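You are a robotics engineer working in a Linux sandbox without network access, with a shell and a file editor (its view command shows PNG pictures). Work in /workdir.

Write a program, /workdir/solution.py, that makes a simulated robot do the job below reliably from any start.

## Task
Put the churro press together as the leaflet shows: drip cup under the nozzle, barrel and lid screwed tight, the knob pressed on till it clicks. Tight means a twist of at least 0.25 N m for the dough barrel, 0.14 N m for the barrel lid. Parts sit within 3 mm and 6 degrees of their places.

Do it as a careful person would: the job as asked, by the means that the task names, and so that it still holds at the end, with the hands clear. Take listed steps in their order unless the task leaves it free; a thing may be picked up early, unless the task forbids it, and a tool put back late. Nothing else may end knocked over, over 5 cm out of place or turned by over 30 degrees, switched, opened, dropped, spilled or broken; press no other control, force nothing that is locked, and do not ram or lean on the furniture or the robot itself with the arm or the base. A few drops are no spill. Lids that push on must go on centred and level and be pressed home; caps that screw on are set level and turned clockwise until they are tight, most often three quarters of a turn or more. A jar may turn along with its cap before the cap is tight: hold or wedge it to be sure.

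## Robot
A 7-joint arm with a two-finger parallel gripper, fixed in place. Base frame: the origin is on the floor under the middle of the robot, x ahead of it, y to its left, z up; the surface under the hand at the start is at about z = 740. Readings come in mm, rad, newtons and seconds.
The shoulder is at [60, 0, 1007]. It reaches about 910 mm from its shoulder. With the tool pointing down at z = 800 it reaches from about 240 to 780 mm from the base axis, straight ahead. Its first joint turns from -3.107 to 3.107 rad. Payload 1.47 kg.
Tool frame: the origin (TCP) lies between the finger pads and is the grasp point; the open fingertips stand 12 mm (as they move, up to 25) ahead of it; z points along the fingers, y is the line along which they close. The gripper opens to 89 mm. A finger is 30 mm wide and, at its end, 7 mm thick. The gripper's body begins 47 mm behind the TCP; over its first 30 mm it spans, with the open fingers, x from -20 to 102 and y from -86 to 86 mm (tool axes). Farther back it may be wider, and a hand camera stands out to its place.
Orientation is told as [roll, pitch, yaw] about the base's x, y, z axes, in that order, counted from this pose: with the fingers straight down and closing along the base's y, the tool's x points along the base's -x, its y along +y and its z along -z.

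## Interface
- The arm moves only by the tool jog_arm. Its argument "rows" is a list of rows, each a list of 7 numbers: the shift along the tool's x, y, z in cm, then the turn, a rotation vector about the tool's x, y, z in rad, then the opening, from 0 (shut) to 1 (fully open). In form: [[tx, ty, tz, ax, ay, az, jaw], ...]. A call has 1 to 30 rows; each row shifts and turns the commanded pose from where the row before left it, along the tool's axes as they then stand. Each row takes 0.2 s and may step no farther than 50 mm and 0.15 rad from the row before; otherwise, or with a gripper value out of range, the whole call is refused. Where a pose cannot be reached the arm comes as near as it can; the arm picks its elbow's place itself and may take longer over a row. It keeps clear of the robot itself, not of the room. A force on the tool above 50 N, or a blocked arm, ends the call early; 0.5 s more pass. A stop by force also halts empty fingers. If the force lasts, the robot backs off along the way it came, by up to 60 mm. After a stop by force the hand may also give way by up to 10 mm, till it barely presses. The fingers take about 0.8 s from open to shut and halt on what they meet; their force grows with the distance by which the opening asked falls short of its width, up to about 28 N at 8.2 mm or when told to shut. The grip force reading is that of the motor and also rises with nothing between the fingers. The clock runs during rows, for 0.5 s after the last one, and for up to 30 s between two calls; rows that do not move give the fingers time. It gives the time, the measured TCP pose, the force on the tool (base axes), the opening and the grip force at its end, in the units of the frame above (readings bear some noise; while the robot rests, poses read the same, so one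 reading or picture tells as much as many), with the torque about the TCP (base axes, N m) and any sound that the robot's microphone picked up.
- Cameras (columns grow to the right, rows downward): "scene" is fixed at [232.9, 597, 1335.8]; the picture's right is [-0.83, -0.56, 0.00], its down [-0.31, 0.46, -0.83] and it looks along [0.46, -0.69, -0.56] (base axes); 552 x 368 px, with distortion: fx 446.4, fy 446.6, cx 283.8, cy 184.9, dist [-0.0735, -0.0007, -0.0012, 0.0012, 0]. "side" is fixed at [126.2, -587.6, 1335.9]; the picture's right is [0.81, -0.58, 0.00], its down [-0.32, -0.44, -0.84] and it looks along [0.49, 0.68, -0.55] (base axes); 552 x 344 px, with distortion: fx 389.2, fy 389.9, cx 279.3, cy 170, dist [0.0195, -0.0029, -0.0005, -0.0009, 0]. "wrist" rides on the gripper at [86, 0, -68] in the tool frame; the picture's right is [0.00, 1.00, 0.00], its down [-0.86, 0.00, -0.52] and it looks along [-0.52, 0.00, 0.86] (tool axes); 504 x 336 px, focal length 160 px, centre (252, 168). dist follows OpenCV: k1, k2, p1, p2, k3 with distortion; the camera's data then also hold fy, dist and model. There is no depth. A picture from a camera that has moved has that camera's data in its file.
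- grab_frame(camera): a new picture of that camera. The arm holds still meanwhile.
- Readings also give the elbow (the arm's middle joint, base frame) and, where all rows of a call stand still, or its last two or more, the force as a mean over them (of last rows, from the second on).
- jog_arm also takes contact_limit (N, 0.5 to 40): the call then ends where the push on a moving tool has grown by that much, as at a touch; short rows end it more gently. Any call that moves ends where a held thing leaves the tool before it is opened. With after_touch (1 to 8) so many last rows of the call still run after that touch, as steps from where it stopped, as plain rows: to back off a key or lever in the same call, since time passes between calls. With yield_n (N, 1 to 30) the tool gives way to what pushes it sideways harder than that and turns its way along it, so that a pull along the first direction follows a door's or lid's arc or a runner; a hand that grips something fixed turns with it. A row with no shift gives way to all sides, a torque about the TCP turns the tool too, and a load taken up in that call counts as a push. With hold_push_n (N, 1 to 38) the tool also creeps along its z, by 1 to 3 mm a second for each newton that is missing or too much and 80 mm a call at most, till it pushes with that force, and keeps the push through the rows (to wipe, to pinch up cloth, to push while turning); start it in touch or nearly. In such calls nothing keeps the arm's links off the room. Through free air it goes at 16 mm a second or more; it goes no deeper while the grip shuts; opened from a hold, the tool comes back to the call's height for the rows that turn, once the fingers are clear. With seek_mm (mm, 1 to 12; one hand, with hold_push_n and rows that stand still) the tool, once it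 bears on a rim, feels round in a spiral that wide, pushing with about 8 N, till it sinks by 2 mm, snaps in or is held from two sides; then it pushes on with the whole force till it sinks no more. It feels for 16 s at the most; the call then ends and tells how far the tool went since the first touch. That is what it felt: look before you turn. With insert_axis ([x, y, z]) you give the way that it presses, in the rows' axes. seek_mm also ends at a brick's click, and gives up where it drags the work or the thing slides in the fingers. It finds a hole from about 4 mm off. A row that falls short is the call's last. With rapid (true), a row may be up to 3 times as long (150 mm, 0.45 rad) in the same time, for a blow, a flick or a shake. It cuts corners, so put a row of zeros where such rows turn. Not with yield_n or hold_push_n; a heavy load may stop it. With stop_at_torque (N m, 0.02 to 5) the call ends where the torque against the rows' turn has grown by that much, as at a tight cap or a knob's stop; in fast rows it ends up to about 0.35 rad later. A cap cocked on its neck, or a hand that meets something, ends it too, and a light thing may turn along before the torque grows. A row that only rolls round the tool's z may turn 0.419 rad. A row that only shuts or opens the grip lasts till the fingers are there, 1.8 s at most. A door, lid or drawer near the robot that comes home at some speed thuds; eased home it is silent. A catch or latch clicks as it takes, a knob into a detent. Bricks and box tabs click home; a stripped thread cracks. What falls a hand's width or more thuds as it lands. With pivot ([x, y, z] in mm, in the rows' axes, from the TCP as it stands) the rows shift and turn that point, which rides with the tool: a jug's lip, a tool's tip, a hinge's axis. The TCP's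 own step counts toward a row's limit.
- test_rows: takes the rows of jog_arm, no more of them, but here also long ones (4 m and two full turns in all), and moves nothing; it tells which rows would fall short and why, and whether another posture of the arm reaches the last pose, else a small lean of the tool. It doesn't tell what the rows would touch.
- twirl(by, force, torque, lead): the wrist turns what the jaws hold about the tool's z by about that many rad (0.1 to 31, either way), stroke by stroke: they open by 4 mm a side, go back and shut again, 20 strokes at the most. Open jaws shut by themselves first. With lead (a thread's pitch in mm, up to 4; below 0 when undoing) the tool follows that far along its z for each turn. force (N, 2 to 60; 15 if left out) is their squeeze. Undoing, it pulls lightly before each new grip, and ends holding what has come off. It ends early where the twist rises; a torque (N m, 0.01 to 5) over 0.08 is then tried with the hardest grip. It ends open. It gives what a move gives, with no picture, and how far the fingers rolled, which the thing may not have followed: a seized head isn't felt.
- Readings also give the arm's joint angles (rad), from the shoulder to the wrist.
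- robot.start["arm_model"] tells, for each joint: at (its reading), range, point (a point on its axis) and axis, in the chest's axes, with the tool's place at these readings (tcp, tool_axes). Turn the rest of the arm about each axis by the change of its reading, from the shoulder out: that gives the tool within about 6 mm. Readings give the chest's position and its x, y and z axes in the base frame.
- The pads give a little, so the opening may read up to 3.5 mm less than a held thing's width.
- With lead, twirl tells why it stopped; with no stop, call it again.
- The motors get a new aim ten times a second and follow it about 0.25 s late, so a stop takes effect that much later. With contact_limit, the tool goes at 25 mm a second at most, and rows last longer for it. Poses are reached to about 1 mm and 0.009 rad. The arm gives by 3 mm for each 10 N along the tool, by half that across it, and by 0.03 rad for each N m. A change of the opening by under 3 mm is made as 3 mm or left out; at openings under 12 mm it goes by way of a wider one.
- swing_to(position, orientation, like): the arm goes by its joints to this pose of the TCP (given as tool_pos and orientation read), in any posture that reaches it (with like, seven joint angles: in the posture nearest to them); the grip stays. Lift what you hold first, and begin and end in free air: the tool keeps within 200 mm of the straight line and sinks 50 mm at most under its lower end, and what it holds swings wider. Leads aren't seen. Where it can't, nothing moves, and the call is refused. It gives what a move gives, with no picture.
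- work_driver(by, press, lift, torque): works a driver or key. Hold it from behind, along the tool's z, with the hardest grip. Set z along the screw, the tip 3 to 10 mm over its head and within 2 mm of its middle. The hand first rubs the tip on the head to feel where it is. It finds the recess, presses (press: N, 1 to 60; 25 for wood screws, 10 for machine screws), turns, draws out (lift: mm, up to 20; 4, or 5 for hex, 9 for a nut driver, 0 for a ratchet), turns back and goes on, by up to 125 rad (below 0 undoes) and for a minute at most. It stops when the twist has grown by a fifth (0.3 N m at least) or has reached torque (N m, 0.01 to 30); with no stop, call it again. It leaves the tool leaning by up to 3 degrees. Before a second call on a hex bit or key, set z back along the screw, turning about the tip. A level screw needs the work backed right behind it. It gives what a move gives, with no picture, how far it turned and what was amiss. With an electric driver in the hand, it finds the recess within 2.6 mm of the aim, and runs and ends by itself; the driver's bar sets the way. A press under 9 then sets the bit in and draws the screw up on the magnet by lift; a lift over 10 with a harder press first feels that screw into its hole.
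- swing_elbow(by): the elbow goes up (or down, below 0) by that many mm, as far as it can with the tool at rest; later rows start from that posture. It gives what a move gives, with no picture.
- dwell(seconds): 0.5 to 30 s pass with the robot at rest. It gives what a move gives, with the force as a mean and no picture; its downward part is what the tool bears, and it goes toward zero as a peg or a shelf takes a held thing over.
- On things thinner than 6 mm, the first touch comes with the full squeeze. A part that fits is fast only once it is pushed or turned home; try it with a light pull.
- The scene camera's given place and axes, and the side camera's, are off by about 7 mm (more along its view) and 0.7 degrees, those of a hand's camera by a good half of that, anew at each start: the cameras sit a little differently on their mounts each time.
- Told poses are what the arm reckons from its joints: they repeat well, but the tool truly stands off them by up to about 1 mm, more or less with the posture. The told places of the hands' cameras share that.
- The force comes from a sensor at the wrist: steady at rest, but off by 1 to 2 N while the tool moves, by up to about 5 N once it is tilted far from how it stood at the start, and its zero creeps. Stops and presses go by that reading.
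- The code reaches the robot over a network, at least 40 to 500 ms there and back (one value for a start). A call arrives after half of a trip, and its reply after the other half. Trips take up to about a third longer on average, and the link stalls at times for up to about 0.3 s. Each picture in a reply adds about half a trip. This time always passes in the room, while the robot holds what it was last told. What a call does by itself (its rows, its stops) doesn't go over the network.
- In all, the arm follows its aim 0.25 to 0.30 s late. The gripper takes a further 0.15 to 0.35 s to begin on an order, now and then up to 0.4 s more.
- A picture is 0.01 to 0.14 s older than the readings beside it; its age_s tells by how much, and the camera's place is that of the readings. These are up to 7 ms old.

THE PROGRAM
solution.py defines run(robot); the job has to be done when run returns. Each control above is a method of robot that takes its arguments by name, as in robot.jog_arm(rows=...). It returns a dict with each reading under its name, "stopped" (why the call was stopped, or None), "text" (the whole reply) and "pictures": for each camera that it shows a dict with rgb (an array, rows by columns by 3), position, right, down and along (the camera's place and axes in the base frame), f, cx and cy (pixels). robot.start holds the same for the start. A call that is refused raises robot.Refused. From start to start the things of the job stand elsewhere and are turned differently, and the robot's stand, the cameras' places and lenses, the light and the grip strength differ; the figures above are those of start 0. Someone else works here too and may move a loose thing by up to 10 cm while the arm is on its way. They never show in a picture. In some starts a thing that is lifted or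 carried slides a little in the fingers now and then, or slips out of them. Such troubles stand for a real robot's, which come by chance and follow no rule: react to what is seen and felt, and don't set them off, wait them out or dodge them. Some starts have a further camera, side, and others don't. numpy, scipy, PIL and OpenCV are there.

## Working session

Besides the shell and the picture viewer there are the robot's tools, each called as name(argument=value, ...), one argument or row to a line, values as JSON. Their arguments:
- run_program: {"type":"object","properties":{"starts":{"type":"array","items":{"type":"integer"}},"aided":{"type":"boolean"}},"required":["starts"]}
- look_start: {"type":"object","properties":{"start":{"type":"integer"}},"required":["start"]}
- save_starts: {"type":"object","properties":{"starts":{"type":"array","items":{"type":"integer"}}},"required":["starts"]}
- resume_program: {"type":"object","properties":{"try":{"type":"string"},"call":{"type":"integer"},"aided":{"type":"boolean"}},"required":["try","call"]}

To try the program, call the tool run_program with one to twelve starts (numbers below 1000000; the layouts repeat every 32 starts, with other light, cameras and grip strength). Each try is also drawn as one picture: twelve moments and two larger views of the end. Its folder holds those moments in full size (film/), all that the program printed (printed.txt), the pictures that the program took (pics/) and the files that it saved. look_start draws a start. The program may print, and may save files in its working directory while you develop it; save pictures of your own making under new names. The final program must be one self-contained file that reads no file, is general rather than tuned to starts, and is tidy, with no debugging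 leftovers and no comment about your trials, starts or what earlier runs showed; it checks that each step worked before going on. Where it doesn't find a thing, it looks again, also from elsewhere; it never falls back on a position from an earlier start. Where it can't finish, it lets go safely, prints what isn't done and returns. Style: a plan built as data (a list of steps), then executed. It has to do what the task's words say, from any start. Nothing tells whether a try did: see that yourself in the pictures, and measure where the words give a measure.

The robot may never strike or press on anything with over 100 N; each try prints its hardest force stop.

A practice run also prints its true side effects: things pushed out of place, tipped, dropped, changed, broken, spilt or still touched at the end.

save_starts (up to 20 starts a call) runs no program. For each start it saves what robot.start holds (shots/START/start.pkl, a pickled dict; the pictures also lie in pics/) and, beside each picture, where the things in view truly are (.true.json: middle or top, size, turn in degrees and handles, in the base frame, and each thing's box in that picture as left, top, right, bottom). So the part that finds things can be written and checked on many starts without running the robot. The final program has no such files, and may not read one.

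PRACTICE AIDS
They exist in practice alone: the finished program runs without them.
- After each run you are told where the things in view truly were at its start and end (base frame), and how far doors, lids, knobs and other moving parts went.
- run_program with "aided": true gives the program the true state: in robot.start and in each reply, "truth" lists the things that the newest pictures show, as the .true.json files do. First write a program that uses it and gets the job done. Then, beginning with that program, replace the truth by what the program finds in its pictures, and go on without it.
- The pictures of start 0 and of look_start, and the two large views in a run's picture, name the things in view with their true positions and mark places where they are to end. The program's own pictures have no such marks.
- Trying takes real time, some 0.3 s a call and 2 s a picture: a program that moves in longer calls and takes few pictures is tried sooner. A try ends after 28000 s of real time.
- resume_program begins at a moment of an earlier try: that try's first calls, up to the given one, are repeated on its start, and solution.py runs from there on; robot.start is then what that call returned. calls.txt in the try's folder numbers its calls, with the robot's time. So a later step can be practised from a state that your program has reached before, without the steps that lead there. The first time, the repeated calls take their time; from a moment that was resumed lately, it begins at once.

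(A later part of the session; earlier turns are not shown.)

```bash
cd /workdir; sed -n 295,705p dev/src/5_job.py
```

```text
class Cramped(Setback):
    """A part lies where the hand can't take it as it should."""


class Handling(Scene):
    """Takes things in the fingers and lets go of them."""

    def grasps(self, part, leans):
        """The ways to take an upright part from above: for each, the stances at the grasp and over it."""
        thing = self.things[part.name]
        facings = azimuth(thing.pose.p) + np.arange(-2.2, 2.21, 0.2)
        if part.shape.period:
            facings = thing.pose.yaw + PI * np.arange(-2, 3)
        elif part.shape is RING and abs(thing.pose.p[2] - TABLE - RING.rest) < 4:
            # It lies on two blocks that run across its tray; the fingertips pass outside them.
            tray = min(self.trays, key=lambda tray: length(tray.pose.p - thing.pose.p))
            facings = tray.pose.yaw + PI / 2 + PI * np.arange(-2, 2)
        for facing, lean in product(facings, leans):
            tips = thing.pose.p + (part.hold + 15 * np.sin(abs(lean))) * UP
            grasp = Stance.putting((0, 0, fingertip(part.squeeze or part.width)), tips, facing, lean)
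            yield [grasp, grasp.moved((part.shape.height - part.hold + 14) * UP)]

    def best_grasp(self, part, grasps):
        """The roomiest of some ways to take a part, and its opening, which is narrow if room is scarce."""
        for spare, least in ((22 if part.width < 50 else 14, 4), (9, 2)):
            with suppress(Setback):
                opening = part.width + spare
                return *self.roomiest(grasps(), opening, [self.things[part.name]], least=least), opening
        raise Cramped(f"there is no room to take the {part.name}")

    def take(self, part, grasps):
        """Goes to a part and grips it by the best of the ways that grasps() gives, unless it isn't seen there."""
        thing = self.things[part.name]
        for _ in range(3):
            grasp, hover, opening = self.best_grasp(part, grasps)
            if self.arm.tool.p[2] > 900 or length(self.arm.tool.p - hover.p) > 60:
                above = replace(hover, lean=min(abs(hover.lean), 0.3))
                self.travel(self.first_clear([above.moved(max(0, height - hover.p[2]) * UP).drawn_in()
                                              for height in (945, 1050, 1120)], opening), opening)
                self.refresh(self.look())
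                if thing.pose is None or thing in self.doubted:
                    return
                grasp, hover, opening = self.best_grasp(part, grasps)
            self.travel(hover, opening)
            before, view = thing.pose, self.look()
            if not self.sight.confirm([view], thing, self.known()):
                self.rise(70)
            elif length(thing.pose.p - before.p) < 6:
                self.ground(view, thing)
                change = thing.pose @ before.inverse()
                return self.clasp(part, Stance(change(grasp.p), grasp.facing + change.yaw, grasp.lean))
        self.doubted.add(thing)

    def clasp(self, part, grasp):
        """Goes down round a part, grips it and lifts it a little."""
        thing = self.things[part.name]
        self.arm.settle(grasp.moved((self.arm.tool.p[2] - grasp.p[2]) * UP))
        if self.arm.feel((grasp.p[2] - self.arm.tool.p[2]) * UP, 4.0, 5.0) and self.arm.tool.p[2] > grasp.p[2] + 3:
            raise Setback(f"the fingers met something over the {part.name}")
        self.arm.settle(grasp)
        self.arm.grip(part.squeeze)
        if not part.squeeze and not self.spans(part):
            raise Setback(f"the fingers did not close on the {part.name}")
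        if thing.fallen:
            self.doubted.add(thing)
        elif not part.shape.period:
            thing.pose = Frame.upright(thing.pose.p, grasp.facing)
        self.held, grip = thing, self.arm.tool.inverse() @ thing.pose
        self.grip = Frame(grip.p - grip(part.waist * UP) * (0, 1, 0), grip.R)
        self.misread = None
        self.rise(25)
        if not self.still_held(part):
            raise Setback(f"the {part.name} did not come up with the hand")
        if length(self.grip.p - grip.p) > 8 and thing not in self.doubted:
            self.arm.feel(-25 * UP, 2.0, 3.0)
            self.let_go(20)
            raise Setback(f"the {part.name} slid in the fingers")

    def pick(self, part, leans=LEANS):
        """Takes a part upright in the fingers, wherever it is and however it lies."""
        thing = self.things[part.name]
        for _ in range(12):
            if thing.pose is None:
                self.find([thing])
            if thing.pose is None:
                raise Setback(f"the {part.name} is not found")
            if thing in self.doubted:
                self.examine(thing)
            elif thing.fallen:
                self.turn_up(part)
            else:
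                thing.pose = Frame.upright(thing.middle - part.shape.height / 2 * UP, thing.pose.yaw)
                try:
                    self.take(part, lambda: self.grasps(part, leans))
                except Cramped:
                    self.bring_out(part)
                if self.held:
                    return
        raise Setback(f"the {part.name} can't be taken upright")

    def bring_out(self, part):
        """Moves a part from a cramped place to a free spot, taking it at any lean, by its very top or near an end."""
        shifts = [0 * UP, max(0, part.shape.height - 8 - part.hold) * UP]
        if part.shape.period:
            shifts += [way * self.things[part.name].pose.R[:, 0] for way in (-42, 42)]
        self.take(part, lambda: [[stance.moved(shift) for stance in stances]
                                 for stances, shift in product(self.grasps(part, ANY_LEAN), shifts)])
        if self.held:
            self.put_down(self.arm.stance.lean)

    def spans(self, part):
        """Whether the shut fingers stand as far apart as the part is wide."""
        return -5 < self.arm.opening - part.width < 3

    def still_held(self, part):
        """Whether the fingers have the part: by their opening, or by a picture and their force if they squash it."""
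        seen = self.measure_grip(self.look())
        return seen or self.arm.pinch > 0.7 if part.squeeze else self.spans(part)

    def measure_grip(self, view):
        """Finds how the held thing lies between the pads, where it may have slid or swung; False if it isn't seen."""
        x, y, z = view.tool.R.T
        pads = view.tool((0, 0, fingertip(self.arm.opening) - 5))
        nothing = np.zeros(3)
        swing = np.r_[np.cross(y, self.held.pose.p - pads) / 100, y]
        steady = np.array([np.r_[3 * np.cross(UP, y), nothing], np.r_[0.3 * y, nothing], np.zeros(6),
                           np.r_[nothing, 0.1 * x], 3 * swing, np.r_[nothing, 0.3 * z]])
        sliding = steady + np.diag([0, 0, 2, 0, 0, 0])
        seen = replace(self.held)
        if seen.shape.faint:
            sliding[0] = 0
        if seen.shape is RING:
            narrowing = np.diag([1, (self.arm.opening - 1.5) / (2 * RING.solids[0].radius), 1])
            seen.shape = replace(RING, solids=(Mapped(RING.solids[0], narrowing),))
        if self.held in self.doubted:
            # A fallen part is held crosswise, which may hide what shows its colour.
            seen.shape = replace(seen.shape, shiny=True)
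        others = [thing for thing in self.known() if thing is not self.held]
        slides = (0, 3, 6, 10, 14, 19, 25, 31) if seen.shape.height > 50 else (0, 3, 6, 10, 14)
        shifts = [-slid * UP for slid in slides] + [ahead * np.cross(UP, y) for ahead in (-5, 5)]
        if not self.sight.confirm([view], seen, others, sliding, shifts):
            return False
        # One picture tells a change of height better than the height itself, which is known from the pick.
        higher = seen.pose.p[2] - self.held.pose.p[2]
        if self.misread is None:
            self.misread = higher if higher > -1.8 and not seen.shape.faint else 0.0
        slid = self.misread - higher if self.misread - higher > (2.0 if seen.shape.faint else 1.1) else 0.0
        seen.pose = Frame(seen.pose.p - (higher + slid) * UP, seen.pose.R)
        self.sight.fit([view], {seen: steady}, others)
        self.held.pose, self.grip = seen.pose, view.tool.inverse() @ seen.pose
        return True

    def carrying(self, place, facing):
        """The stance that holds the thing upright with its underside at a place."""
        axis = self.grip.R[:, 2]
        return Stance.putting(self.grip.p, place, facing, np.arctan2(axis[0], -axis[2]))

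    def underside(self):
        """Height over the table of the held thing."""
        return self.arm.tool(self.grip.p)[2] - TABLE

    def let_go(self, by=12.0):
        self.held.pose, self.held = self.arm.tool @ self.grip, None
        self.arm.grip(self.arm.opening + by)

    def put_down(self, lean):
        """Sets the held thing on a free spot of the table, with the hand at a lean."""
        skin = self.grip(self.held.shape.skin())
        others = [thing for thing in self.obstacles() if thing is not self.held]
        spots = [np.array([x, y, TABLE]) for x in (470.0, 430.0) for y in np.arange(-300, 301, 100)]
        spots = sorted((spot for spot in spots if min(thing.distance(spot) for thing in others) > 55),
                       key=lambda spot: length(spot - self.arm.tool.p))
        options = []
        for spot, side in product(spots[:4], (0, -1.2, 1.2, -2, 2)):
            stance = Stance.putting(skin.mean(0), spot, azimuth(spot) + side, lean)
            stance = stance.moved((TABLE + 4 - stance.frame(skin)[:, 2].min()) * UP)
            options.append([stance, stance.moved(60 * UP)])
        low, high = self.roomiest(options, self.arm.opening + 16)
        self.rise(length(skin).max() - 20)
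        self.travel(high.moved(max(0, self.arm.tool.p[2] - high.p[2]) * UP))
        self.arm.move(high, 20.0)
        self.measure_grip(self.look())
        bottom = self.held.skin()[:, 2].min()
        if not self.arm.feel((TABLE + 6 - bottom) * UP, 5.0, 8.0):
            self.arm.feel(-10 * UP, 1.2, 3.0)
        thing = self.held
        self.doubted.add(thing)
        self.let_go(16)
        self.rise(top_of([thing]) - self.arm.tool.p[2] + 60)

    def righting(self, part):
        """The level axes about which the fallen part can be turned toward upright, and by how much at one go."""
        pose = self.things[part.name].pose
        hinge = np.cross(pose.R[:, 2], UP)
        if length(hinge) < 0.2 and pose.tilt > PI / 2:
            return [heading(azimuth(pose.p) + angle) for angle in np.arange(0, PI, 0.4)], PI / 2
        if part.shape.period and abs(hinge @ pose.R[:, 0]) > 0.7 * length(hinge):
            # The fingers don't open as wide as the handle is long, so from its side it goes by way of its end.
            return [pose.R[:, 2]], PI / 2
        return [hinge], pose.tilt if pose.tilt < 2 else pose.tilt - PI / 2

    def tipping_grasps(self, part, share):
        """The ways to take a fallen part such that the hand stays off the table, also after a share of its turn."""
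        thing, hand = self.things[part.name], self.outline(part.width + 22)
        hinges, angle = self.righting(part)
        waists = [thing.pose((part.waist + way) * UP) for way in (0, -25, 25, 50)[:4 - share]
                  if not way or 25 < part.waist + way < part.shape.height - 25]
        skin = thing.skin()
        for depth, waist in product((12, 8, 4, 1, -4), waists):
            options = []
            for hinge, turns, lean in product(hinges, range(-2, 3), np.arange(-1.2, 1.21, 0.08)):
                facing = np.arctan2(hinge[1], hinge[0]) + PI / 2 + PI * turns
                grasp = Stance.putting((0, 0, fingertip(part.width) - depth), waist, facing, lean)
                after = replace(grasp, lean=lean + share * angle * (-1) ** turns)
                bottom = after.frame(grasp.frame.local(skin))[:, 2].min()
                lowest = min(grasp.frame(hand)[:, 2].min() - self.floor(waist), after.frame(hand)[:, 2].min() - bottom,
                             after.frame(WRIST)[2] - WRIST_ROOM - bottom)
                stances = [grasp, grasp.moved((skin[:, 2].max() - waist[2] + depth + 22) * UP)]
                if (lowest > 1 and abs(after.lean) < 1.4 and all(stance.reachable() for stance in stances)
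                        and thing.distance(grasp.frame(hand)).min() > 4
                        and self.clearance(stances, part.width + 22, [thing]).min() > 4):
                    options.append(stances)
            if options:
                return options
        return []

    def turn_up(self, part):
        """Sets a fallen part on a free spot, turned toward upright by up to a quarter turn if there is room to."""
        share = 1 if self.tipping_grasps(part, 1) else 0
        self.take(part, lambda: self.tipping_grasps(part, share))
        if self.held:
            hinges, angle = self.righting(part)
            lean = self.arm.stance.lean
            sense = np.sign(hinges[0] @ self.arm.tool.R[:, 1] if len(hinges) == 1 else 0.3 - lean)
            self.put_down(lean + share * sense * angle)


# ------------------------------------------------------------------ the steps of the work

COLLAR_TOP = TABLE + STAND.height
THREAD_PITCH, THREAD_DEPTH = 3.0, 6.0
STRAIGHT = 0.04     # the most that a part may be tilted on its way in
# The hand has to lean to get under the collar: the side of the camera, and the leans along the cup's way.
CUP_STYLES = ((1, (0.3, 0.3, 0.3, 0.3)), (-1, (0.0, 0.15, -0.05, -0.27)), (-1, (0.0, 0.15, -0.05, -0.22)))


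class Job(Handling):
    """The skills that the plan calls on. Each can be begun again after a setback."""

    def survey(self):
        """Finds everything, and on the way the true place of the camera on the hand."""
        self.arm.unwind(Stance(np.array([520.0, 0.0, 1020.0]), 0.0))
        views = self.overview()
        self.sight.find_mount(views)
        foot = self.sight.guesses(views, LEAFLET_FOOT, TABLE, ((650, -300), (950, 300)), 1)[0]
        self.leaflet = Thing("leaflet", LEAFLET, foot @ Frame(np.zeros(3), turn((0, LEAFLET_LEAN, 0))))
        self.find([self.stand, *sorted(self.loose(), key=lambda thing: -thing.shape.solids[0].skin().max())], views)
        if self.stand.pose is None:
            raise Setback("the stand is not found")
        self.sight.fit(views, {thing: RESTING for thing in self.known()}, mount=MOUNT_DOUBT)
        self.find_trays(views)
        for view in views:
            self.sight.blot(view, [thing for thing in self.known() if thing is not self.stand])
        self.background = views

    def measure_stand(self):
        """Measures the stand from three sides, which also places the camera more exactly."""
        if self.measured:
            return
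        top, views = np.r_[self.stand.pose.p[:2], top_of(self.press())], []
        for facing in azimuth(top) + np.array([-1.5, 0, 1.5]):
            over = Stance(top + 25 * heading(facing), facing)
            options = [[over.moved(lift * UP).drawn_in()] for lift in (52, 75, 100, 180)]
            self.travel(self.roomiest(options, self.arm.opening)[0])
            views.append(self.look())
            self.track_press(views[-1:], close=True)
        self.track_press(views, close=True)
        if len(self.press()) == 1:
            self.sight.fit(views, {self.stand: ON_LEVEL}, self.known(), mount=MOUNT_DOUBT)
        self.measured = True

    # ---- lining up and checking

    def seat(self, part, height=None):
        """The place on the press's axis, as the part's guide shows it, at a height over the table."""
        return np.r_[self.things[part.guide].pose.p[:2], TABLE + (part.home if height is None else height)]

    def look_at_work(self):
        """Takes a picture and checks on the press in it, and on the thing in the fingers."""
        view = self.look()
        if not self.measure_grip(view):
            raise Setback(f"the {self.held.name} is not in the fingers as it should be")
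        self.track_press([view])

    def present(self, part):
        """Fetches a part and lines it up just over its entry."""
        if self.held is None:
            tips = self.seat(part, part.entry + part.hold + 12)
            self.pick(part, [lean for lean in LEANS if Stance.putting(
                (0, 0, fingertip(part.width)), tips + 15 * lean * UP, azimuth(tips), lean).reachable()])
        facings = azimuth(self.stand.pose.p) + np.arange(-2, 2.1, 0.5)
        if part.shape.period:
            facings = self.stand.pose.yaw + PI / 2 + PI * np.arange(-2, 2)
        hover = self.roomiest([[self.carrying(self.seat(part, part.entry + 7), facing)] for facing in facings],
                              self.arm.opening, self.press())[0]
        aside = 18 * UP - 22 * heading(hover.facing) + 30 * heading(hover.facing + PI / 2) * bool(part.shape.period)
        self.travel(hover.moved(aside).drawn_in())
        self.look_at_work()
        if part.shape.faint:
            self.gauge(part, hover.facing)
        self.arm.move(self.carrying(self.seat(part, part.entry + 7), hover.facing), 10.0)
        self.line_up(part, part.entry + 3)

    def gauge(self, part, facing):
        """Feels how far down the held part reaches, by touching the end of the rod beside its hole."""
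        self.arm.move(self.carrying(self.seat(part, part.entry + 10) + 7 * heading(facing + PI / 2), facing), 8.0)
        if self.arm.feel(-16 * UP, 1.2, 2.5):
            pose = self.arm.tool @ self.grip
            line = pose(part.shape.height / 2 * UP) - (self.arm.tool @ self.arm.rigs[-1] @ self.sight.mount).p
            felt = pose.p + line / line[2] * (part.entry - self.underside())
            self.grip = self.arm.tool.inverse() @ Frame(felt, pose.R)
        self.rise(7)

    def line_up(self, part, height):
        """Puts the held part upright on the press's axis, at a height."""
        self.measure_grip(self.look())
        facing = self.arm.stance.facing
        if part.shape.period:
            facing += wrap(self.stand.pose.yaw + PI / 2 - self.held.pose.yaw, PI)
        self.arm.settle(self.carrying(self.seat(part, height), facing), self.grip.p, 0.6)

    def lower(self, part, height):
        """Lowers the held part till it rests on something; True if it stands straight at about the given height."""
        for level, pace in ((part.entry - 6, 1.2), (height + 5, 4.0), (height - 3, 1.2)):
            level = max(level, height - 3)
            if self.underside() > level + 0.5 and self.arm.feel((level - self.underside()) * UP, pace):
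                break
        if part.torque and self.underside() < height + 2.5:
            self.arm.press(6)
        if part.torque or self.underside() > height + part.play:
            self.measure_grip(self.look())
        return self.underside() < height + part.play and self.held.pose.tilt < STRAIGHT * part.play / 2

    def insert(self, part, height):
        """Lowers the held part to a height, feeling for the way in where it catches."""
        for spiral in (3, 5, 7, 7):
            if self.lower(part, height):
                return
            if self.held.pose.tilt < STRAIGHT:
                self.arm.press(8, seek_mm=spiral)
                if self.lower(part, height):
                    return
            self.rise(7)
            self.line_up(part, self.underside())
        raise Setback(f"the {part.name} does not go in")

    def release(self, part, by):
        """Leaves the held part on the press."""
        self.placed = self.held
        self.let_go(by)
        self.placed.shape = part.fitted or part.shape

    def rise_clear(self):
        """Goes up till the fingertips are over the press."""
        self.rise(max(5, top_of(self.press()) + 8 - self.arm.tool((0, 0, fingertip(self.arm.opening)))[2]))

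    def overlook(self, part, side):
        """A view of a part's place in the press: from above, or for the cup from in front or behind."""
        top = np.r_[self.stand.pose.p[:2], top_of(self.press()) + 42]
        spots, facings = ((-35, 0), (-35, 30)), azimuth(top) + side + np.arange(-1, 1.1, 0.5)
        if part.shape is CUP:
            spots = (78 - 20 * abs(side), -45 + 25 * abs(side)), (40, 0)
            facings = self.stand.pose.yaw + PI * np.arange(-2, 3)
        options = [[Stance(top + lift * UP + ahead * heading(facing), facing).drawn_in()]
                   for facing, (ahead, lift) in product(facings, spots)]
        self.travel(self.roomiest(options, WIDE, facing=side)[0], WIDE)
        view = self.look()
        self.track_press([view], close=part.shape is not CUP and not side)
        return view

    def inspect(self, part):
        """Looks for a part on the press, from further sides unless it is seen in its place; True if it is there."""
        thing, views = self.things[part.name], []
        yaw = thing.pose.yaw if thing.pose and not part.shape.period else self.stand.pose.yaw + PI / 2
        freedom, shifts = np.diag([2, 2, 3, 3, 3, 3]), [up * UP for up in np.arange(0, part.entry - part.home + 6, 6)]
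        if part.shape is CUP:
            freedom, shifts = ON_LEVEL, [way * self.stand.pose.R[:, 0] for way in range(0, 70, 8)]
        thing.shape, self.placed = part.fitted or part.shape, thing
        for side, sure in ((0, SURE), (1.2, SURE), (-1.2, LIKELY)):
            thing.pose = Frame.upright(self.seat(part), yaw)
            views.append(self.overlook(part, side))
            thing.pose = Frame.upright(self.seat(part), yaw)
            seen = self.sight.confirm(views, thing, self.known(), freedom, shifts if side else shifts[:1],
                                      PLAIN if part.shape is RING else sure)
            if part.tint and side < 0 and not (seen and self.sits(part, part.home)):
                seen = self.in_collar(part, views)
            if seen and self.sits(part, part.home):
                top = thing.pose(part.shape.height * UP)
                thing.pose = Frame.upright(np.r_[top[:2], TABLE + part.home], thing.pose.yaw)
                self.sight.fit(views, {thing: ON_LEVEL}, self.known())
                return True
        if not seen:
            thing.shape, thing.pose, self.placed = part.shape, None, None
        return False

    def in_collar(self, part, views):
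        """Works out whether a flat part lies in the collar, aslant in its mouth or on its rim; False if in none."""
        thing, mouth = self.things[part.name], self.seat(part, part.entry)
        area, face = (mouth[:2] - 36, mouth[:2] + 36), Frame.upright(-part.shape.height * UP)
```

```bash
cd /workdir; cat dev/src/3_vision.py; cat dev/src/2_shapes.py
```

```text
# ------------------------------------------------------------------ seeing

PLAIN, SURE, LIKELY = 0.45, 0.22, 0.17    # levels of Sight.merit
# How a thing may be off its supposed pose, as rows for Sight.fit.
ON_LEVEL = np.diag([5, 5, 0, 0, 0, 5])
RESTING = np.diag([5, 5, 1.5, 0, 0, 5])
ANYHOW = np.diag([5, 5, 4, 8, 8, 8])
WIDE_REACHES = (5, 5, 3.5, 2.2, 1.5)


def camera_frame(picture):
    u, _, v = np.linalg.svd(np.stack([picture[axis] for axis in ("right", "down", "along")], 1))
    return Frame(np.array(picture["position"], float), u @ v)


def likeness(rgb, colour, gains, shade=1.0):
    """How well pixels fit a named colour, from 0 to 1, once they are scaled by the gains."""
    red, green, blue = np.moveaxis(rgb * gains, -1, 0)
    total = red + green + blue + 30
    traits = np.stack([(red - green) / total, (green - blue) / total, np.log(shade * total / 3)], -1)
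    middle, spread = COLOURS[colour]
    glare = 0.35 * (rgb.max(-1) > 235)
    return np.maximum(np.exp(-0.5 * (((traits - middle) / spread) ** 2).sum(-1)), glare)


class View:
    """A picture of the hand camera; rig is that camera's told pose on the tool."""
    PALM = (30, 0, -47)     # the gripper's body fills the picture below this point of the tool frame

    def __init__(self, picture, rig, opening):
        self.image = gaussian_filter(picture["rgb"].astype(np.float32), (0.6, 0.6, 0))
        self.focal, self.middle = picture["f"], np.array([picture["cx"], picture["cy"]]) - 0.5
        self.told = camera_frame(picture)
        self.tool = self.told @ rig.inverse()
        self.hand = Thing("fingers", Shape("black", (*fingers(opening), Pads(opening))), self.tool)
        self.earlier = None     # a view of the bare background from the same place

    def pixels(self, camera, points):
        seen = camera.local(points)
        return self.middle + self.focal * seen[..., :2] / np.maximum(seen[..., 2:], 1.0)

    def frames(self, camera, points):
        """Which points lie inside the picture."""
        column, row = np.moveaxis(self.pixels(camera, points), -1, 0)
        return ((camera.local(points)[..., 2] > 20) & (row > 4) & (row < self.pixels(camera, self.tool(self.PALM))[1])
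                & (column > 4) & (column < self.image.shape[1] - 5))

    def colours(self, pixels):
        where = [pixels[..., 1], pixels[..., 0]]
        return np.stack([map_coordinates(self.image[..., k], where, order=1, mode="nearest") for k in range(3)], -1)

    def edges(self, pixels, normals, reach):
        """Offset (px) of the best colour edge along each normal, and how far it can be trusted (0 to 1)."""
        grain = max(0.25, reach / 10)
        steps = grain * np.arange(-np.ceil(reach / grain) - 4, np.ceil(reach / grain) + 5)
        colours = self.colours(pixels[:, None] + normals[:, None] * steps[:, None])
        slope, steps = length(colours[:, 4:] - colours[:, :-4]), steps[2:-2]
        peaks = (slope[:, 1:-1] >= slope[:, 2:]) & (slope[:, 1:-1] > slope[:, :-2])
        worth = slope[:, 1:-1] * peaks * np.exp(-(steps[1:-1] / reach) ** 2)
        rows, best = np.arange(len(pixels)), worth.argmax(1) + 1
        before, peak, after = (slope[rows, best + k] for k in (-1, 0, 1))
        between = np.clip(0.5 * (before - after) / np.minimum(before - 2 * peak + after, -1e-6), -1, 1)
        faint = 2.2 + 0.045 * colours.mean((1, 2))
        return steps[best] + grain * between, peaks.any(1) * peak ** 2 / (peak ** 2 + faint ** 2)


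class Sight:
    """Finds things in views and measures them by their edges."""

    def __init__(self):
        self.mount = Frame.upright((0, 0, 0))     # where the camera truly sits, in its told frame
        self.gains = np.ones(3)                   # what evens out its colour cast and brightness

    def camera(self, view):
        return view.told @ self.mount

    def visible(self, view, thing, points, others):
        camera = self.camera(view)
        free = view.frames(camera, points)
        for other in {thing, view.hand, *others} - {None} if thing is not view.hand else ():
            local, eye = other.pose.local(points), other.pose.local(camera.p)
            for solid in other.shape.solids:
                free &= ~solid.hides(local, eye, -0.15 if other is thing else 0.6)
        return free

    def match(self, view, thing, others, reach):
        """The thing's visible edge points (in its own frame), each with the edge found next to it."""
        camera = self.camera(view)
        eye = thing.pose.local(camera.p)
        spacing = 3 * length(eye) / view.focal
        points, tangents = (np.vstack(rows) for rows in zip(
            *(line for solid in thing.shape.solids for line in solid.edges(eye, spacing))))
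        free = self.visible(view, thing, thing.pose(points), others)
        points, tangents = points[free], tangents[free]
        pixels = view.pixels(camera, thing.pose(points))
        along = view.pixels(camera, thing.pose(points + 0.1 * tangents)) - pixels
        normals = along[:, ::-1] * (1, -1) / (length(along)[:, None] + 1e-9)
        offset, trust = view.edges(pixels, normals, reach)
        return points, normals, pixels + normals * offset[:, None], trust, offset

    def fit(self, views, freedoms, others=(), mount=None, reaches=(3.5, 2.2, 1.5, 1.2)):
        """Moves things till their edges lie on those in the views.

        freedoms tells for each thing how it may move: six rows of steps as for Frame.nudged, each as
        large as is plausible. With mount, such rows for the camera, that is fitted along with them.
        """
        things = list(freedoms)
        others = {*things, *others}
        starts, mount_start = [thing.pose for thing in things], self.mount
        bases = [*freedoms.values(), np.zeros((6, 6)) if mount is None else mount]
        state = np.zeros((len(bases), 6))
        for reach in reaches:
            matches = [(view, thing, self.match(view, thing, others, reach))
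                       for view in views for thing in things + [view.hand] * (mount is not None)]
            for _ in range(3):
                normal, pull = np.eye(state.size), -state.ravel()
                for view, thing, (points, normals, found, trust, _) in matches:
                    camera, pose = self.camera(view), thing.pose
                    seen = camera.local(pose(points))
                    miss = ((view.pixels(camera, pose(points)) - found) * normals).sum(1)
                    slope = np.c_[normals, -(normals * seen[:, :2]).sum(1) / seen[:, 2]] * view.focal / seen[:, 2:]
                    rows = np.zeros((len(points), *state.shape))
                    rows[:, -1] = -np.c_[slope, np.cross(seen, slope) / 100] @ bases[-1].T
                    if thing in freedoms:
                        way = slope @ camera.R.T
                        twist = np.cross(points @ pose.R.T, way) / 100
                        rows[:, things.index(thing)] = np.c_[way, twist] @ freedoms[thing].T
                    rows = rows.reshape(-1, state.size)
                    weight = 2 * trust / (1 + (miss / (0.25 * reach)) ** 2)
                    normal += rows.T @ (weight[:, None] * rows)
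                    pull = pull - rows.T @ (weight * miss)
                state += np.linalg.solve(normal, pull).reshape(state.shape)
                for thing, start, base, amounts in zip(things, starts, bases, state):
                    thing.pose = start.nudged(amounts @ base)
                self.mount = mount_start.nudged(state[-1] @ bases[-1])

    def marks(self, views, thing, others):
        """How well the views bear out each of the thing's visible edge points, in place and direction, from 0 to 1."""
        marks = []
        for view in views:
            _, normals, found, trust, offset = self.match(view, thing, others, 1.2)
            across, along = (length(view.colours(found + way) - view.colours(found - way))
                             for way in (0.5 * normals, normals[:, ::-1] * (1.5, -1.5)))
            marks.extend(trust * np.exp(-offset ** 2) * across ** 2 / (across ** 2 + 1.8 * along ** 2 + 1e-9))
        return np.array(marks)

    def support(self, views, thing, others=()):
        """The share of the thing's visible edges that the views bear out; 0 if too little of it shows."""
        marks = self.marks(views, thing, others)
        return marks.sum() / max(len(marks), 16)

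    def find_mount(self, views):
        """Places the camera on the hand by the outline of the open fingers."""
        tries = []
        for shift in product((-5, 5), (0,), (-12, 0, 12)):
            self.mount = Frame.upright(shift)
            self.fit(views, {}, mount=np.diag([6, 6, 10, 0, 0, 1.0]), reaches=(10, 7, 5, 3, 2))
            tries.append((sum(self.support([view], view.hand) for view in views), self.mount))
        self.mount = max(tries, key=lambda entry: entry[0])[1]

    def balance(self, views, trays):
        """Takes the camera's colour cast and brightness from the grey of the trays."""
        points = np.vstack([tray.pose(TRAY.solids[0].face()) for tray in trays])
        rgb = np.vstack([view.colours(view.pixels(self.camera(view), points[self.visible(view, None, points, ())]))
                         for view in views])
        self.gains = TRAY_GREY / np.clip(np.median(rgb, 0), 65, 185)

    def blot(self, view, things):
        """Paints some things out of a view, which leaves the background."""
        for thing in things:
            pixels = view.pixels(self.camera(view), thing.skin()).astype(np.int32)
            cv2.fillConvexPoly(view.image, cv2.convexHull(pixels), (999, 999, 999))

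    def resemblance(self, view, points, colour, shades=(1.0,)):
        """How well the view has a colour at some points, from 0 to 1; what is known background does not count."""
        rgb = view.colours(view.pixels(self.camera(view), points))
        marks = np.max([likeness(rgb, colour, self.gains, shade) for shade in shades], 0)
        if view.earlier:
            before = view.earlier.colours(view.earlier.pixels(self.camera(view.earlier), points))
            marks = marks * np.minimum(np.abs(np.log((rgb + 20) / (before + 20))).max(-1) / 0.2, 1) ** 2
        return marks

    def tint(self, views, thing, others=()):
        """How well the visible part of the thing's first solid has its colour, in the light or in the hand's shade."""
        points, marks = thing.pose(thing.shape.solids[0].coat()), []
        for view in views:
            shades = (1.0, 2.0) if length(thing.pose.p - view.tool.p) < 230 else (1.0,)
            shown = points[self.visible(view, thing, points, others)]
            marks.extend(self.resemblance(view, shown, thing.shape.colour, shades))
        return sum(marks) / max(len(marks), 4)

    def plan_view(self, views, grid, colour, others):
        """Maps of the views on a level grid: two that tell the strength and direction of edges, and one of a colour."""
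        maps, cover, coarse = 0.0, 0.0, grid[::4, ::4]
        for view in views:
            rgb = view.colours(view.pixels(self.camera(view), grid))
            dx, dy = np.gradient(rgb, axis=(0, 1))
            xx, xy, yy = (gaussian_filter((a * b).sum(-1), 0.8) for a, b in ((dx, dx), (dx, dy), (dy, dy)))
            shown = self.visible(view, None, coarse.reshape(-1, 3), others).reshape(coarse.shape[:2])
            shown = np.kron(shown, np.ones((4, 4)))[:grid.shape[0], :grid.shape[1]]
            traits = [(yy - xx) / (xx + yy + 60), -2 * xy / (xx + yy + 60), self.resemblance(view, grid, colour)]
            maps, cover = maps + shown * np.stack(traits), cover + shown
        return (maps / np.maximum(cover, 1)).astype(np.float32)

    def guesses(self, views, shape, height, area, count, others=(), fall=UPRIGHT):
        """The likeliest poses of a shape that rests at a height in an area, by its outline and colour from above."""
        lie, aslant = turn(fall), abs(np.sin(length(fall))) > 0.1
        solids = [Mapped(solid, lie) for solid in shape.solids[:None if aslant else 1]]
        lines = [line for solid in solids for line in solid.edges(1e4 * UP, 1.0) if len(line[0]) > 1]
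        outline, tangents = (np.vstack(rows) for rows in zip(*lines))
        shares = np.concatenate([length(np.gradient(points[:, :2], axis=0)).clip(0, 8) for points, _ in lines])
        middle = np.r_[(outline.min(0) + outline.max(0))[:2] / 2, (shape.skin() @ lie.T)[:, 2].min()]
        outline, inside = outline - middle, (solids[0].coat() if aslant else solids[0].face()) - middle
        extent = length(outline[:, :2]).max()
        cell = 2.0 if extent < 70 else 3.0
        size = int(extent / cell) + 2
        level = height + (outline[:, 2].mean() if aslant else outline[:, 2].max())
        grid = np.stack(np.meshgrid(*(np.arange(a - size * cell, b + size * cell, cell) for a, b in zip(*area)),
                                    [level], indexing="ij"), -1)[:, :, 0]
        maps = self.plan_view(views, grid, shape.colour, others)

        def average(layer, points, weights):
            kernel = np.zeros((2 * size + 1, 2 * size + 1), np.float32)
            np.add.at(kernel, tuple(np.round(points[:, :2] / cell).astype(int).T + size), weights)
            return cv2.filter2D(maps[layer], -1, kernel)[size:-size, size:-size]

        span = PI if aslant else PI / 2
        yaws = np.arange(-span, span, 2 * cell / extent) if aslant or shape.period else np.zeros(1)
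        scores, shares = [], shares / shares.sum()
        for yaw in yaws:
            axes, angles = turn(yaw * UP).T, 2 * (np.arctan2(tangents[:, 1], tangents[:, 0]) + yaw)
            edge = sum(average(k, outline @ axes, shares * wave(angles)) for k, wave in enumerate((np.cos, np.sin)))
            scores.append(np.maximum(edge, 0) * (0.1 + average(2, inside @ axes, 1 / len(inside))))
        best, which, places = np.max(scores, 0), np.argmax(scores, 0), grid[size:-size, size:-size, :2]
        poses = []
        for _ in range(count):
            peak = np.unravel_index(best.argmax(), best.shape)
            for flip in (0, PI) if shape.period > PI else (0,):
                poses.append(Frame.upright((*places[peak], height), yaws[which[peak]] + flip) @ Frame(-middle, lie))
            best[length(places - places[peak]) < 0.7 * extent] = 0
        return poses

    def merit(self, views, thing, others):
        """How surely the thing is where it is supposed to be; SURE or more if it is."""
        least = 0.8 if thing.shape.shiny else 0.3
        return self.support(views, thing, others) * min(1.0, least + 2 * self.tint(views, thing, others))

    def choose(self, views, thing, others, poses, freedom, reaches, sure=SURE):
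        """Fits the thing from some poses, the likeliest first, and gives it the best outcome if that is a sure one."""
        others = [other for other in others if other is not thing]
        best, found = -1.0, None
        for pose in poses:
            guess = replace(thing, pose=pose)
            self.fit(views, {guess: freedom}, others, reaches=reaches)
            merit = self.merit(views, guess, others)
            if merit > best + 0.04:
                best, found = merit, guess.pose
        if best >= sure:
            thing.pose = found
        return best >= sure

    def confirm(self, views, thing, others, freedom=RESTING, shifts=(0,), sure=SURE):
        """Refines the thing's pose if it is about where it was supposed to be, or at one of the shifts from there."""
        poses = [Frame(thing.pose.p + shift, thing.pose.R) for shift in (*shifts, *thing.lengthwise())]
        return self.choose(views, thing, others, poses, freedom, (5, 3.5, 2.2, 1.5, 1.2), sure)

    def search(self, views, thing, others, area, fallen=False, sure=SURE, barred=()):
        """Looks for the thing in an area, but not at the barred places; with fallen also for one that lies over."""
        others = [other for other in others if other is not thing]
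        poses = self.guesses(views, thing.shape, TABLE + thing.shape.rest, area, 5, others)
        for fall in thing.shape.falls if fallen else ():
            poses += self.guesses(views, thing.shape, TABLE + TRAY_FLOOR, area, 4, others, fall)
        middles = [replace(thing, pose=pose).middle for pose in poses]
        poses = [pose for pose, middle in zip(poses, middles) if not any(other.covers(middle) for other in others)
                 and all(length(middle - place) > 20 for place in barred)]
        freedom = ANYHOW if fallen else np.diag([5, 5, 5, 0, 0, 5])
        return self.choose(views, thing, others, poses, freedom, WIDE_REACHES, sure)

    def study(self, views, thing, others, gap_under):
        """Works out from close views how a thing lies about its supposed middle; False if it isn't there."""
        shape, others = thing.shape, [other for other in others if other is not thing]
        centre = Frame.upright(-shape.height / 2 * UP)
        extent = length(centre(shape.skin())).max()
        along = thing.pose.R[:, 0 if shape.period else 2]
        yaws = np.arctan2(along[1], along[0]) + np.arange(0, 2 * PI, PI / 4 if extent < 40 else PI)
        lies = [turn(yaw * UP) @ turn(fall) for fall in (UPRIGHT, *shape.falls)
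                for yaw in yaws[:None if abs(np.sin(length(fall))) > 0.1 else 1]]
        starts = [(lies[0], np.diag([5, 5, 4, 0, 0, 8]), 1.15)]
        for lie in [*lies, thing.pose.R]:
            axes = lie.T[1:] if shape.period else lie.T[:2]
            freedom = np.r_[ANYHOW[:3], np.c_[np.zeros((2, 3)), 8 * axes], np.zeros((1, 6))]
            starts += [(turn(min(8 / extent, 0.3) * axis) @ lie, freedom, 1.0) for axis in (0 * UP, *axes, *-axes)]
        tries = []
        for lie, freedom, favour in starts:
            guess = replace(thing, pose=Frame(thing.middle, lie) @ centre)
            self.fit(views, {guess: freedom}, others, reaches=(7, *WIDE_REACHES, 1.2))
            evidence = np.maximum((self.marks(views, guess, others) - 0.15).sum(), 1e-3)
            tries.append((favour * evidence / (1 + (gap_under(guess) / 6) ** 2), guess))
        best = max(tries, key=lambda entry: entry[0])[1]
        thing.pose = best.pose
        return self.merit(views, best, others) >= SURE


# ------------------------------------------------------------------ the things

# Middle and spread of each colour in (red - green) / sum, (green - blue) / sum and log brightness.
COLOURS = {"red": ((0.29, 0.015, 4.7), (0.14, 0.04, 0.9)), "white": ((0.0, 0.0, 5.35), (0.04, 0.04, 0.55)),
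           "brass": ((0.10, 0.22, 4.6), (0.06, 0.06, 0.7)), "orange": ((0.21, 0.135, 4.7), (0.07, 0.04, 0.65)),
           "wood": ((0.055, 0.095, 5.4), (0.045, 0.05, 0.3)), "black": ((0.0, 0.0, 3.6), (0.05, 0.05, 0.7)),
           "steel": ((0.02, 0.01, 5.1), (0.05, 0.05, 0.7)), "slate": ((-0.02, -0.02, 4.7), (0.04, 0.04, 0.6)),
           "paper": ((0.0, 0.0, 5.2), (0.04, 0.04, 0.4)), "rosy": ((0.05, 0.015, 4.7), (0.05, 0.04, 0.7))}


@dataclass(frozen=True)
class Shape:
    """Solids about the middle of a thing's underside. It is searched for by the top face of the first."""
    colour: str
    solids: tuple
    period: float = 0.0      # the turn after which it looks the same again; 0 for round things
    rest: float = 4.0        # height of its underside over the table, as it is laid out
    shiny: bool = False      # glare may take its colour away
    faint: bool = False      # its outline is too faint between the fingers to tell its distance
    axis: tuple = None       # the way that it is long, if it is
    falls: tuple = ()        # the turns from upright, as rotation vectors, with which it may come to rest after a fall

    @property
    def height(self):
        return max(solid.top for solid in self.solids)

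    def distance(self, points):
        return np.min([solid.distance(points) for solid in self.solids], 0)

    def skin(self):
        return np.vstack([solid.skin() for solid in self.solids])


UPRIGHT, ON_SIDE, ON_HEAD = (0, 0, 0), (0, PI / 2, 0), (0, PI, 0)
# The stand's origin lies under its collar; its x axis points to the front, where the cup goes in.
STAND = Shape("red", period=2 * PI, rest=0.0, solids=(
    Block((-49.5, 85.3), (-80, 80), (0, 10.5), lines=("top",)),
    Tube(33, 64, 94, bore=27.5, lines=("top", "bore", "sides")),
    Tube(33, 64, 91.8, bore=25.3, lines=("bore",)),
    Tube(33, 64, 72, bore=15, lines=()),
    Tube(8, 12, 84, y=60, lines=("top",)),
    Tube(8, 12, 84, y=-60, lines=("top",)),
    Block((-7, 7), (32, 60), (66, 82), lines=()),
    Block((-7, 7), (-60, -32), (66, 82), lines=()),
    Block((-33, 28), (30, 34), (12, 20), lines=()),
    Block((-33, 28), (-34, -30), (12, 20), lines=())))
CUP = Shape("white", (Tube(28, 0, 18, bore=24.8, lines=("top", "bore")), Tube(26, 0, 2, lines=("foot",))),
            falls=(ON_HEAD, ON_SIDE))
SHADED_CUP = replace(CUP, colour="rosy")
NOZZLE = Shape("brass", (Tube(24.5, 11.5, 18, bore=8, lines=("top", "foot")), Tube(12, 0, 11.5, lines=())),
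               falls=((0, 0.75, 0), ON_HEAD, ON_SIDE))
RING = Shape("orange", (Tube(24.5, 0, 6, bore=16.7),), rest=12.0)
SUNK_RING = Shape("orange", (replace(RING.solids[0], lines=("bore",)),))
BARREL = Shape("steel", (Tube(24.5, 0, 110, bore=21.8),), axis=(0, 0, 1), falls=(ON_SIDE,))
ROD = Shape("steel", (Tube(3.2, 139, 166, lines=("top", "sides")), Tube(4.8, 16, 139, lines=("sides",))))
PLUNGER = Shape("white", (Tube(20.5, 0, 16), *ROD.solids), axis=(0, 0, 1), falls=((0, 1.69, 0),))
LID = Shape("red", falls=(ON_HEAD, ON_SIDE), solids=(
    Tube(29, 10, 19, bore=7, lines=("top", "bore", "mouth")),
    Tube(29, 0, 19, bore=25.5, lines=("foot", "mouth", "sides"))))
HANDLE = Shape("wood", period=PI, axis=(1, 0, 0), falls=((PI / 2, 0, 0),), solids=(
    Block((-60, 60), (-11, 11), (0, 18)), Tube(6, 0, 17.9, bore=3.9, lines=("bore",))))
KNOB = Shape("black", faint=True, falls=((0, 1.43, 0),), solids=(
    Ball(13.1, 8.7, 24.3), Tube(10.8, 0, 10, lines=("foot", "sides"))))
TRAY_FLOOR, TRAY_GREY = 4.0, (108, 111, 114)
TRAY = Shape("slate", (Rim((-130, 130), (-100, 100), (0, 13), lines=("foot",)),), period=PI, rest=0.0)
LEAFLET_FOOT = Shape("paper", (Block((0, 20), (-210, 210), (0, 1), lines=("top",)),), period=PI, rest=0.0)
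LEAFLET = Shape("paper", (Block((0, 40), (-215, 215), (0, 320)),))
LEAFLET_LEAN = 0.58


def fingertip(opening):
    """How far the fingertips stand ahead of the TCP."""
    return np.sqrt(55 ** 2 - (opening / 2 - 9) ** 2) - 29.9


def fingers(opening):
    """The fingers with their links, in the tool frame."""
    half, tip = opening / 2, fingertip(opening)
    return [Block((-width, width), (side * half, side * (half + thick)), (tip - far, tip - near), lines=())
            for side in (-1, 1)
            for width, thick, near, far in ((15, 7.5, 0, 18), (15, 14, 18, 42), (12, 26, 42, 62), (12, 42, 62, 95))]


HAND_BODY = (Block((-21, 21), (-50, 50), (-77, -46)), Block((-34, 34), (-52, 52), (-170, -77)),
             Block((-56, -30), (-22, 22), (-130, -80)), Block((20, 85), (-10, 10), (-115, -77)),
             Block((68, 102), (-18, 18), (-88, -50)))


@dataclass(frozen=True)
class Pads:
    """The outline of the finger pads as the hand camera sees it."""
    opening: float
    LINES = np.array([((11, 0, -2.4), (-11, 0, -2.4)), ((-14, 0, -6), (-14, 0, -34)), ((15, 3, -2.2), (15, 5.5, -2.2)),
                      ((15, 7.7, -4), (15, 7.7, -16)), ((15, 8.8, -22), (15, 8.8, -40))])

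    def edges(self, eye, spacing):
        lines = self.LINES + (0, self.opening / 2, fingertip(self.opening))
        return [segment(*(line * (1, side, 1)), spacing) for line in lines for side in (-1, 1)]

    def hides(self, points, eye, grow):
        return np.zeros(len(points), bool)


@dataclass(eq=False)
class Thing:
    name: str
    shape: Shape
    pose: Frame = None

    @property
    def middle(self):
        return self.pose(self.shape.height / 2 * UP)

    @property
    def fallen(self):
        return self.pose is not None and self.pose.tilt > 0.12

    def skin(self):
        return self.pose(self.shape.skin())

    def distance(self, points):
        return self.shape.distance(self.pose.local(points))

    def lengthwise(self):
        """Shifts along a long thing that lies flat, which leave its long edges where they are."""
        axis = self.pose.R @ (self.shape.axis or UP * 0)
        return [way * axis for way in range(-50, 51, 10) if way and length(axis[:2]) > 0.8]

    def covers(self, point):
        """Whether the thing lies over or under a point; the stand's plate is left out, as things may lie on it."""
        x, y, _ = self.pose.local(point)
        solids = self.shape.solids[self.shape is STAND:]
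        return any(solid.distance(np.array([x, y, solid.top - 0.5])) < 3 for solid in solids)
```

```bash
cd /workdir; cat dev/e6.py dev/e6.json dev/exp.sh dev/build.sh dev/sub.py; cat dev/harness.py; cat dev/insp.py
```

```text
import os,json
def run(robot):
    c=json.load(open('/workdir/dev/e6.json')); j=restore(robot,c['run'],c['call']); a=j.arm
    k=[s.part and s.part.name for s in PLAN].index(j.held.name); P=PLAN[k].part; rng=np.random.default_rng()
    for rep in range(c.get('reps',3)):
        r,ang,h=rng.uniform(*c['r']),rng.uniform(0,2*PI),rng.uniform(*c['h'])
        a.move(j.carrying(j.seat(P,P.entry+h)+r*heading(ang),a.stance.facing),10.); a.grip(a.opening+14); a.grip(a.opening if P.squeeze else 0) if 0 else None
        robot.dwell(seconds=1); robot.grab_frame(camera='wrist'); fell=truth(P.name); c0=robot.n; _say('@@@@ dropped',r,ang,h,fell)
        try:
            j.recover(P)
        except Setback as e: print('recover:',e)
        print(P.name,f'r{r:.0f} h{h:.0f} fell off',np.round(np.array(fell[0])-j.seat(P,0)),'tilt',fell[1],'-> placed' if j.placed else '-> not on press',_err(j.things[P.name])[:20])
        globals().update(TRIES=c.get("tries",3)); ok=go_on(j,k,k+1) if j.placed else None; robot.grab_frame(camera='wrist'); t=truth(P.name); print('  ',ok,np.round(np.array(t[0])-j.seat(P,0)),t[1],robot.n-c0,'calls'); break
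{"run":"060_start606","call":63,"r":[12,16],"h":[4,8]}
#!/bin/bash
# usage: dev/exp.sh file.py  -> clean + file (defines run) + harness
cd /workdir; cat dev/src/[0-9]*.py $1 dev/harness.py > solution.py
#!/bin/bash
cd /workdir; cat dev/src/[0-9]*.py > dev/clean.py
if [ "$1" = final ]; then cp dev/clean.py solution.py; else cat dev/clean.py dev/harness.py > solution.py; fi
python -c "import ast;ast.parse(open('solution.py').read())" && python -m pyflakes dev/clean.py 2>/dev/null; wc -l solution.py
def sub(f,a,b):
    f='/workdir/dev/src/'+{'g':'1_geometry','s':'2_shapes','v':'3_vision','a':'4_arm','j':'5_job'}[f]+'.py'
    s=open(f).read(); assert s.count(a)==1,(f,s.count(a),a); open(f,'w').write(s.replace(a,b))
def cut(f,a,b,new):
    p='/workdir/dev/src/'+{'g':'1_geometry','s':'2_shapes','v':'3_vision','a':'4_arm','j':'5_job'}[f]+'.py'
    s=open(p).read(); i=s.index(a); j=s.index(b,i) if b else len(s); open(p,'w').write(s[:i]+new+s[j:])


# ======================= development harness =======================
import pickle as _pk, time as _tm, traceback as _tb
np.set_printoptions(suppress=True,precision=1,linewidth=200)
_LOG=[]; _TR={}
def _brief(r):
    skip=('t:','tool_pos','orientation','wrist_force','moment','opening','finger_force','joint','elbow','chest','mean force','stopped')
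    ex=[l for l in r['text'].split('\n') if not l.startswith(skip)]
    return f"t{r['t']} {r['tool_pos']} {r['orientation']} F{r.get('mean force',r['wrist_force'])} o{r['opening']} g{r['finger_force']} {r['stopped'] or ''} {ex or ''}"
class _Robot:
    def __init__(s,r): s.r=r; s.start=r.start; s.Refused=r.Refused; s.n=0; s.last=r.start; s.shots=[]
    def __getattr__(s,name):
        def call(**kw):
            if _J: _ST[s.n]=_snap(_J[0])
            r=getattr(s.r,name)(**kw); s.n+=1
            for t in r.get('truth',[]) or []: _TR[t['name']]=t
            if name=='grab_frame':
                s.shots.append({'pictures':r['pictures'],'truth':r.get('truth'),'state':s.last,'rig':_snap(_J[0])['rig'] if _J else None,'call':s.n}); _say(f'#{s.n} PIC {len(s.shots)-1}')
            else:
                s.last=r; _say(f"#{s.n} {name[:4]}{len(kw.get('rows',[]))} {({k:v for k,v in kw.items() if k not in('rows','insert_axis')}) or ''} {_brief(r)}")
            return r
        return call
_F=open('log.txt','w')
def _say(*a): print(*a,file=_F,flush=True)
def _err(thing):
    t=_TR.get({'stand':'press stand','press':'press stand'}.get(thing.name,thing.name))
    if t is None or thing.pose is None: return ""
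    if not hasattr(thing.shape.solids[0],"top"): thing=replace(thing,shape=RING)
    c=thing.pose((18,0,47) if thing.name in('stand','press') else (0,0,thing.shape.height/2))
    return f"err{c-np.array(t['centre'])} true{t['centre']} y{t['yaw']:.0f} tilt{t['tilt']}"
def _enc(sh):
    N={k:v for k,v in globals().items() if isinstance(v,Shape)}
    def so(x):
        if isinstance(x,Mapped): return (so(x.solid),x.matrix,x.shift)
        return next((k,i) for k,v in N.items() for i,y in enumerate(v.solids) if y is x)
    return next((k for k,v in N.items() if v is sh),None) or ('STAND' if len(sh.solids)>1 else 'RING',[so(x) for x in sh.solids],sh.shiny)
def _wrap_sight(name):
    f=getattr(Sight,name)
    def g(self,views,thing,others,*a,**k):
        before=thing.pose; m=[]; me=Sight.merit
        def merit(s,v,t,o):
            x=me(s,v,t,o); m.append(f"{s.support(v,t,o):.2f}/{s.tint(v,t,o):.2f}"); return x
        Sight.merit=merit
        ok=f(self,views,thing,others,*a,**k); Sight.merit=me
        p=thing.pose
        _say(f"     {name} {thing.name} {'ok' if ok else 'FAILED'} {' '.join(m[:6])}",*([] if p is None else [p.p,f"y{np.degrees(p.yaw):.1f} tilt{np.degrees(p.tilt):.1f}",'' if before is None else f"d{p.p-before.p}",_err(thing)]))
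        _LOG.append((name,len(_R[0].shots)-1,len(views),thing.name,ok,mvec(self.mount),{t.name:(t.pose.p,t.pose.R,_enc(t.shape)) for t in [*others,thing] if t.pose is not None},None if before is None else (before.p,before.R)))
        return ok
    setattr(Sight,name,g)
def mvec(m): return np.r_[m.p,Rotation.from_matrix(m.R).as_rotvec()*100]
_wrap_sight('confirm'); _wrap_sight('search'); _wrap_sight('study')
def _wrap_job(name):
    f=getattr(Job,name)
    def g(self,*a,**k):
        _say(f"== {name} {getattr(a[0],'name','') if a else ''}"); return f(self,*a,**k)
    setattr(Job,name,g)
for _n in ('pick','present','insert','inspect','find','let_go','recover','turn_up','put_down','examine','take','coax','measure_stand'):
    if hasattr(Job,_n): _wrap_job(_n)
_J=[]; _ST={}
_ji=Job.__init__
def _jinit(s,*a): _ji(s,*a); _J[:]=[s]
Job.__init__=_jinit
def _snap(j):
    f=lambda p:None if p is None else (p.p,p.R)
    return dict(mount=f(j.sight.mount),things={n:f(t.pose) for n,t in j.things.items()},trays=[f(t.pose) for t in j.trays],leaflet=j.leaflet and f(j.leaflet.pose),
        measured=j.measured,mounted=[t.name for t in j.mounted],placed=j.placed and j.placed.name,held=j.held and j.held.name,grip=f(j.grip),clicked=j.arm.clicked,jaw=j.arm.jaw,rig=(np.mean([r.p for r in j.arm.rigs],0),Rotation.from_matrix([r.R for r in j.arm.rigs]).mean().as_matrix()),misread=j.misread)
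PARTS={s.part.name.split()[-1]:s.part for s in PLAN if s.part}
def restore(robot,run,call,st=None):
    st=st or _pk.load(open(f'/workdir/runs/{run}/states.pkl','rb'))[call]; F=lambda e:None if e is None else Frame(*e)
    robot.start=dict(robot.start); robot.start['pictures']=robot.grab_frame(camera='wrist')['pictures']
    if 'tool_pos' not in robot.start: robot.start.update({k:v for k,v in robot.dwell(seconds=.5).items() if k!='pictures'})
    j=Job(robot,PARTS.values()); j.sight.mount=F(st['mount']); j.arm.rigs=[F(st['rig'])]*30; j.misread=st.get('misread'); j.arm.jaw=st['jaw']
    for n,e in st['things'].items(): j.things[n].pose=F(e)
    j.trays=[Thing('tray',TRAY,F(e)) for e in st['trays']]; j.leaflet=st['leaflet'] and Thing('leaflet',LEAFLET,F(st['leaflet']))
    j.measured=st['measured']; j.arm.clicked=st['clicked']; j.grip=F(st['grip']); j.mounted=[j.things[n] for n in st['mounted']]
    j.placed=j.things.get(st['placed']); j.held=j.things.get(st['held'])
    for p in PARTS.values():
        if j.things[p.name] in j.press(): j.things[p.name].shape=p.fitted or p.shape
    return j
def go_on(job,first,last=99):
    for step in PLAN[first:last]:
        if not carry_out(job,step,(Setback,job.arm.robot.Refused)): print('gave up',step.what); return False
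    return True
def truth(n):
    t=next(v for k,v in _TR.items() if k.endswith(n)); return t['centre'],t['tilt']
_si=Setback.__init__
def _sinit(s,*a): _say('!!!! SETBACK',*a); Exception.__init__(s,*a)
Setback.__init__=_sinit
_run=run; _R=[None]
def run(robot):
    r=_R[0]=_Robot(robot); t0=_tm.process_time()
    try: _run(r)
    except Exception: _say(_tb.format_exc()); print(_tb.format_exc()[-600:])
    finally:
        _pk.dump(r.shots,open('shots.pkl','wb')); _pk.dump(_LOG,open('fits.pkl','wb')); _pk.dump(_ST,open('states.pkl','wb')); _pk.dump(robot.start,open('start.pkl','wb'))
        print('calls',r.n,'pics',len(r.shots),'cpu',round(_tm.process_time()-t0))
_pf=Job.in_collar
def _perches(self,part,views):
    ok=_pf(self,part,views); t=self.things[part.name]; o=[x for x in self.known() if x is not t]
    _say('     in_collar',ok,f"{self.sight.support(views,t,o):.2f}/{self.sight.tint(views,t,o):.2f} gap {self.gap_under(t):.1f}",t.pose.p,f"tilt{np.degrees(t.pose.tilt):.1f}",_err(t)); return ok
Job.in_collar=_perches
import glob,re,numpy as np,collections
D=collections.defaultdict(list)
for f in sorted(glob.glob('/workdir/runs/0[456]*/log.txt')):
    if f.split('/')[3][:3] in('062',): continue
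    cur=None;n=0
    for l in open(f):
        if l.startswith('== '): cur=l[11:].strip() if l.startswith('== inspect') else None; n=0
        m=re.match(r'\s+confirm ([a-z ]+) (ok|FAILED) (\d\.\d\d)/(\d\.\d\d)',l)
        if cur and m and m[1]==cur:
            n+=1; D[cur].append((float(m[3]),float(m[4]),n,m[2],f.split('/')[3]))
for k,v in D.items():
    a=np.array([x[:2] for x in v if x[2]==1]); print(k,len(a),'support q',np.quantile(a[:,0],[0,.05,.1,.25,.5]).round(2),'tint q',np.quantile(a[:,1],[0,.05,.1,.25,.5]).round(2))
    print('   ',[(x[0],x[1],x[2],x[3][0],x[4].replace('_start',':')) for x in v if x[0]<0.33 or x[2]>1][:22])
```

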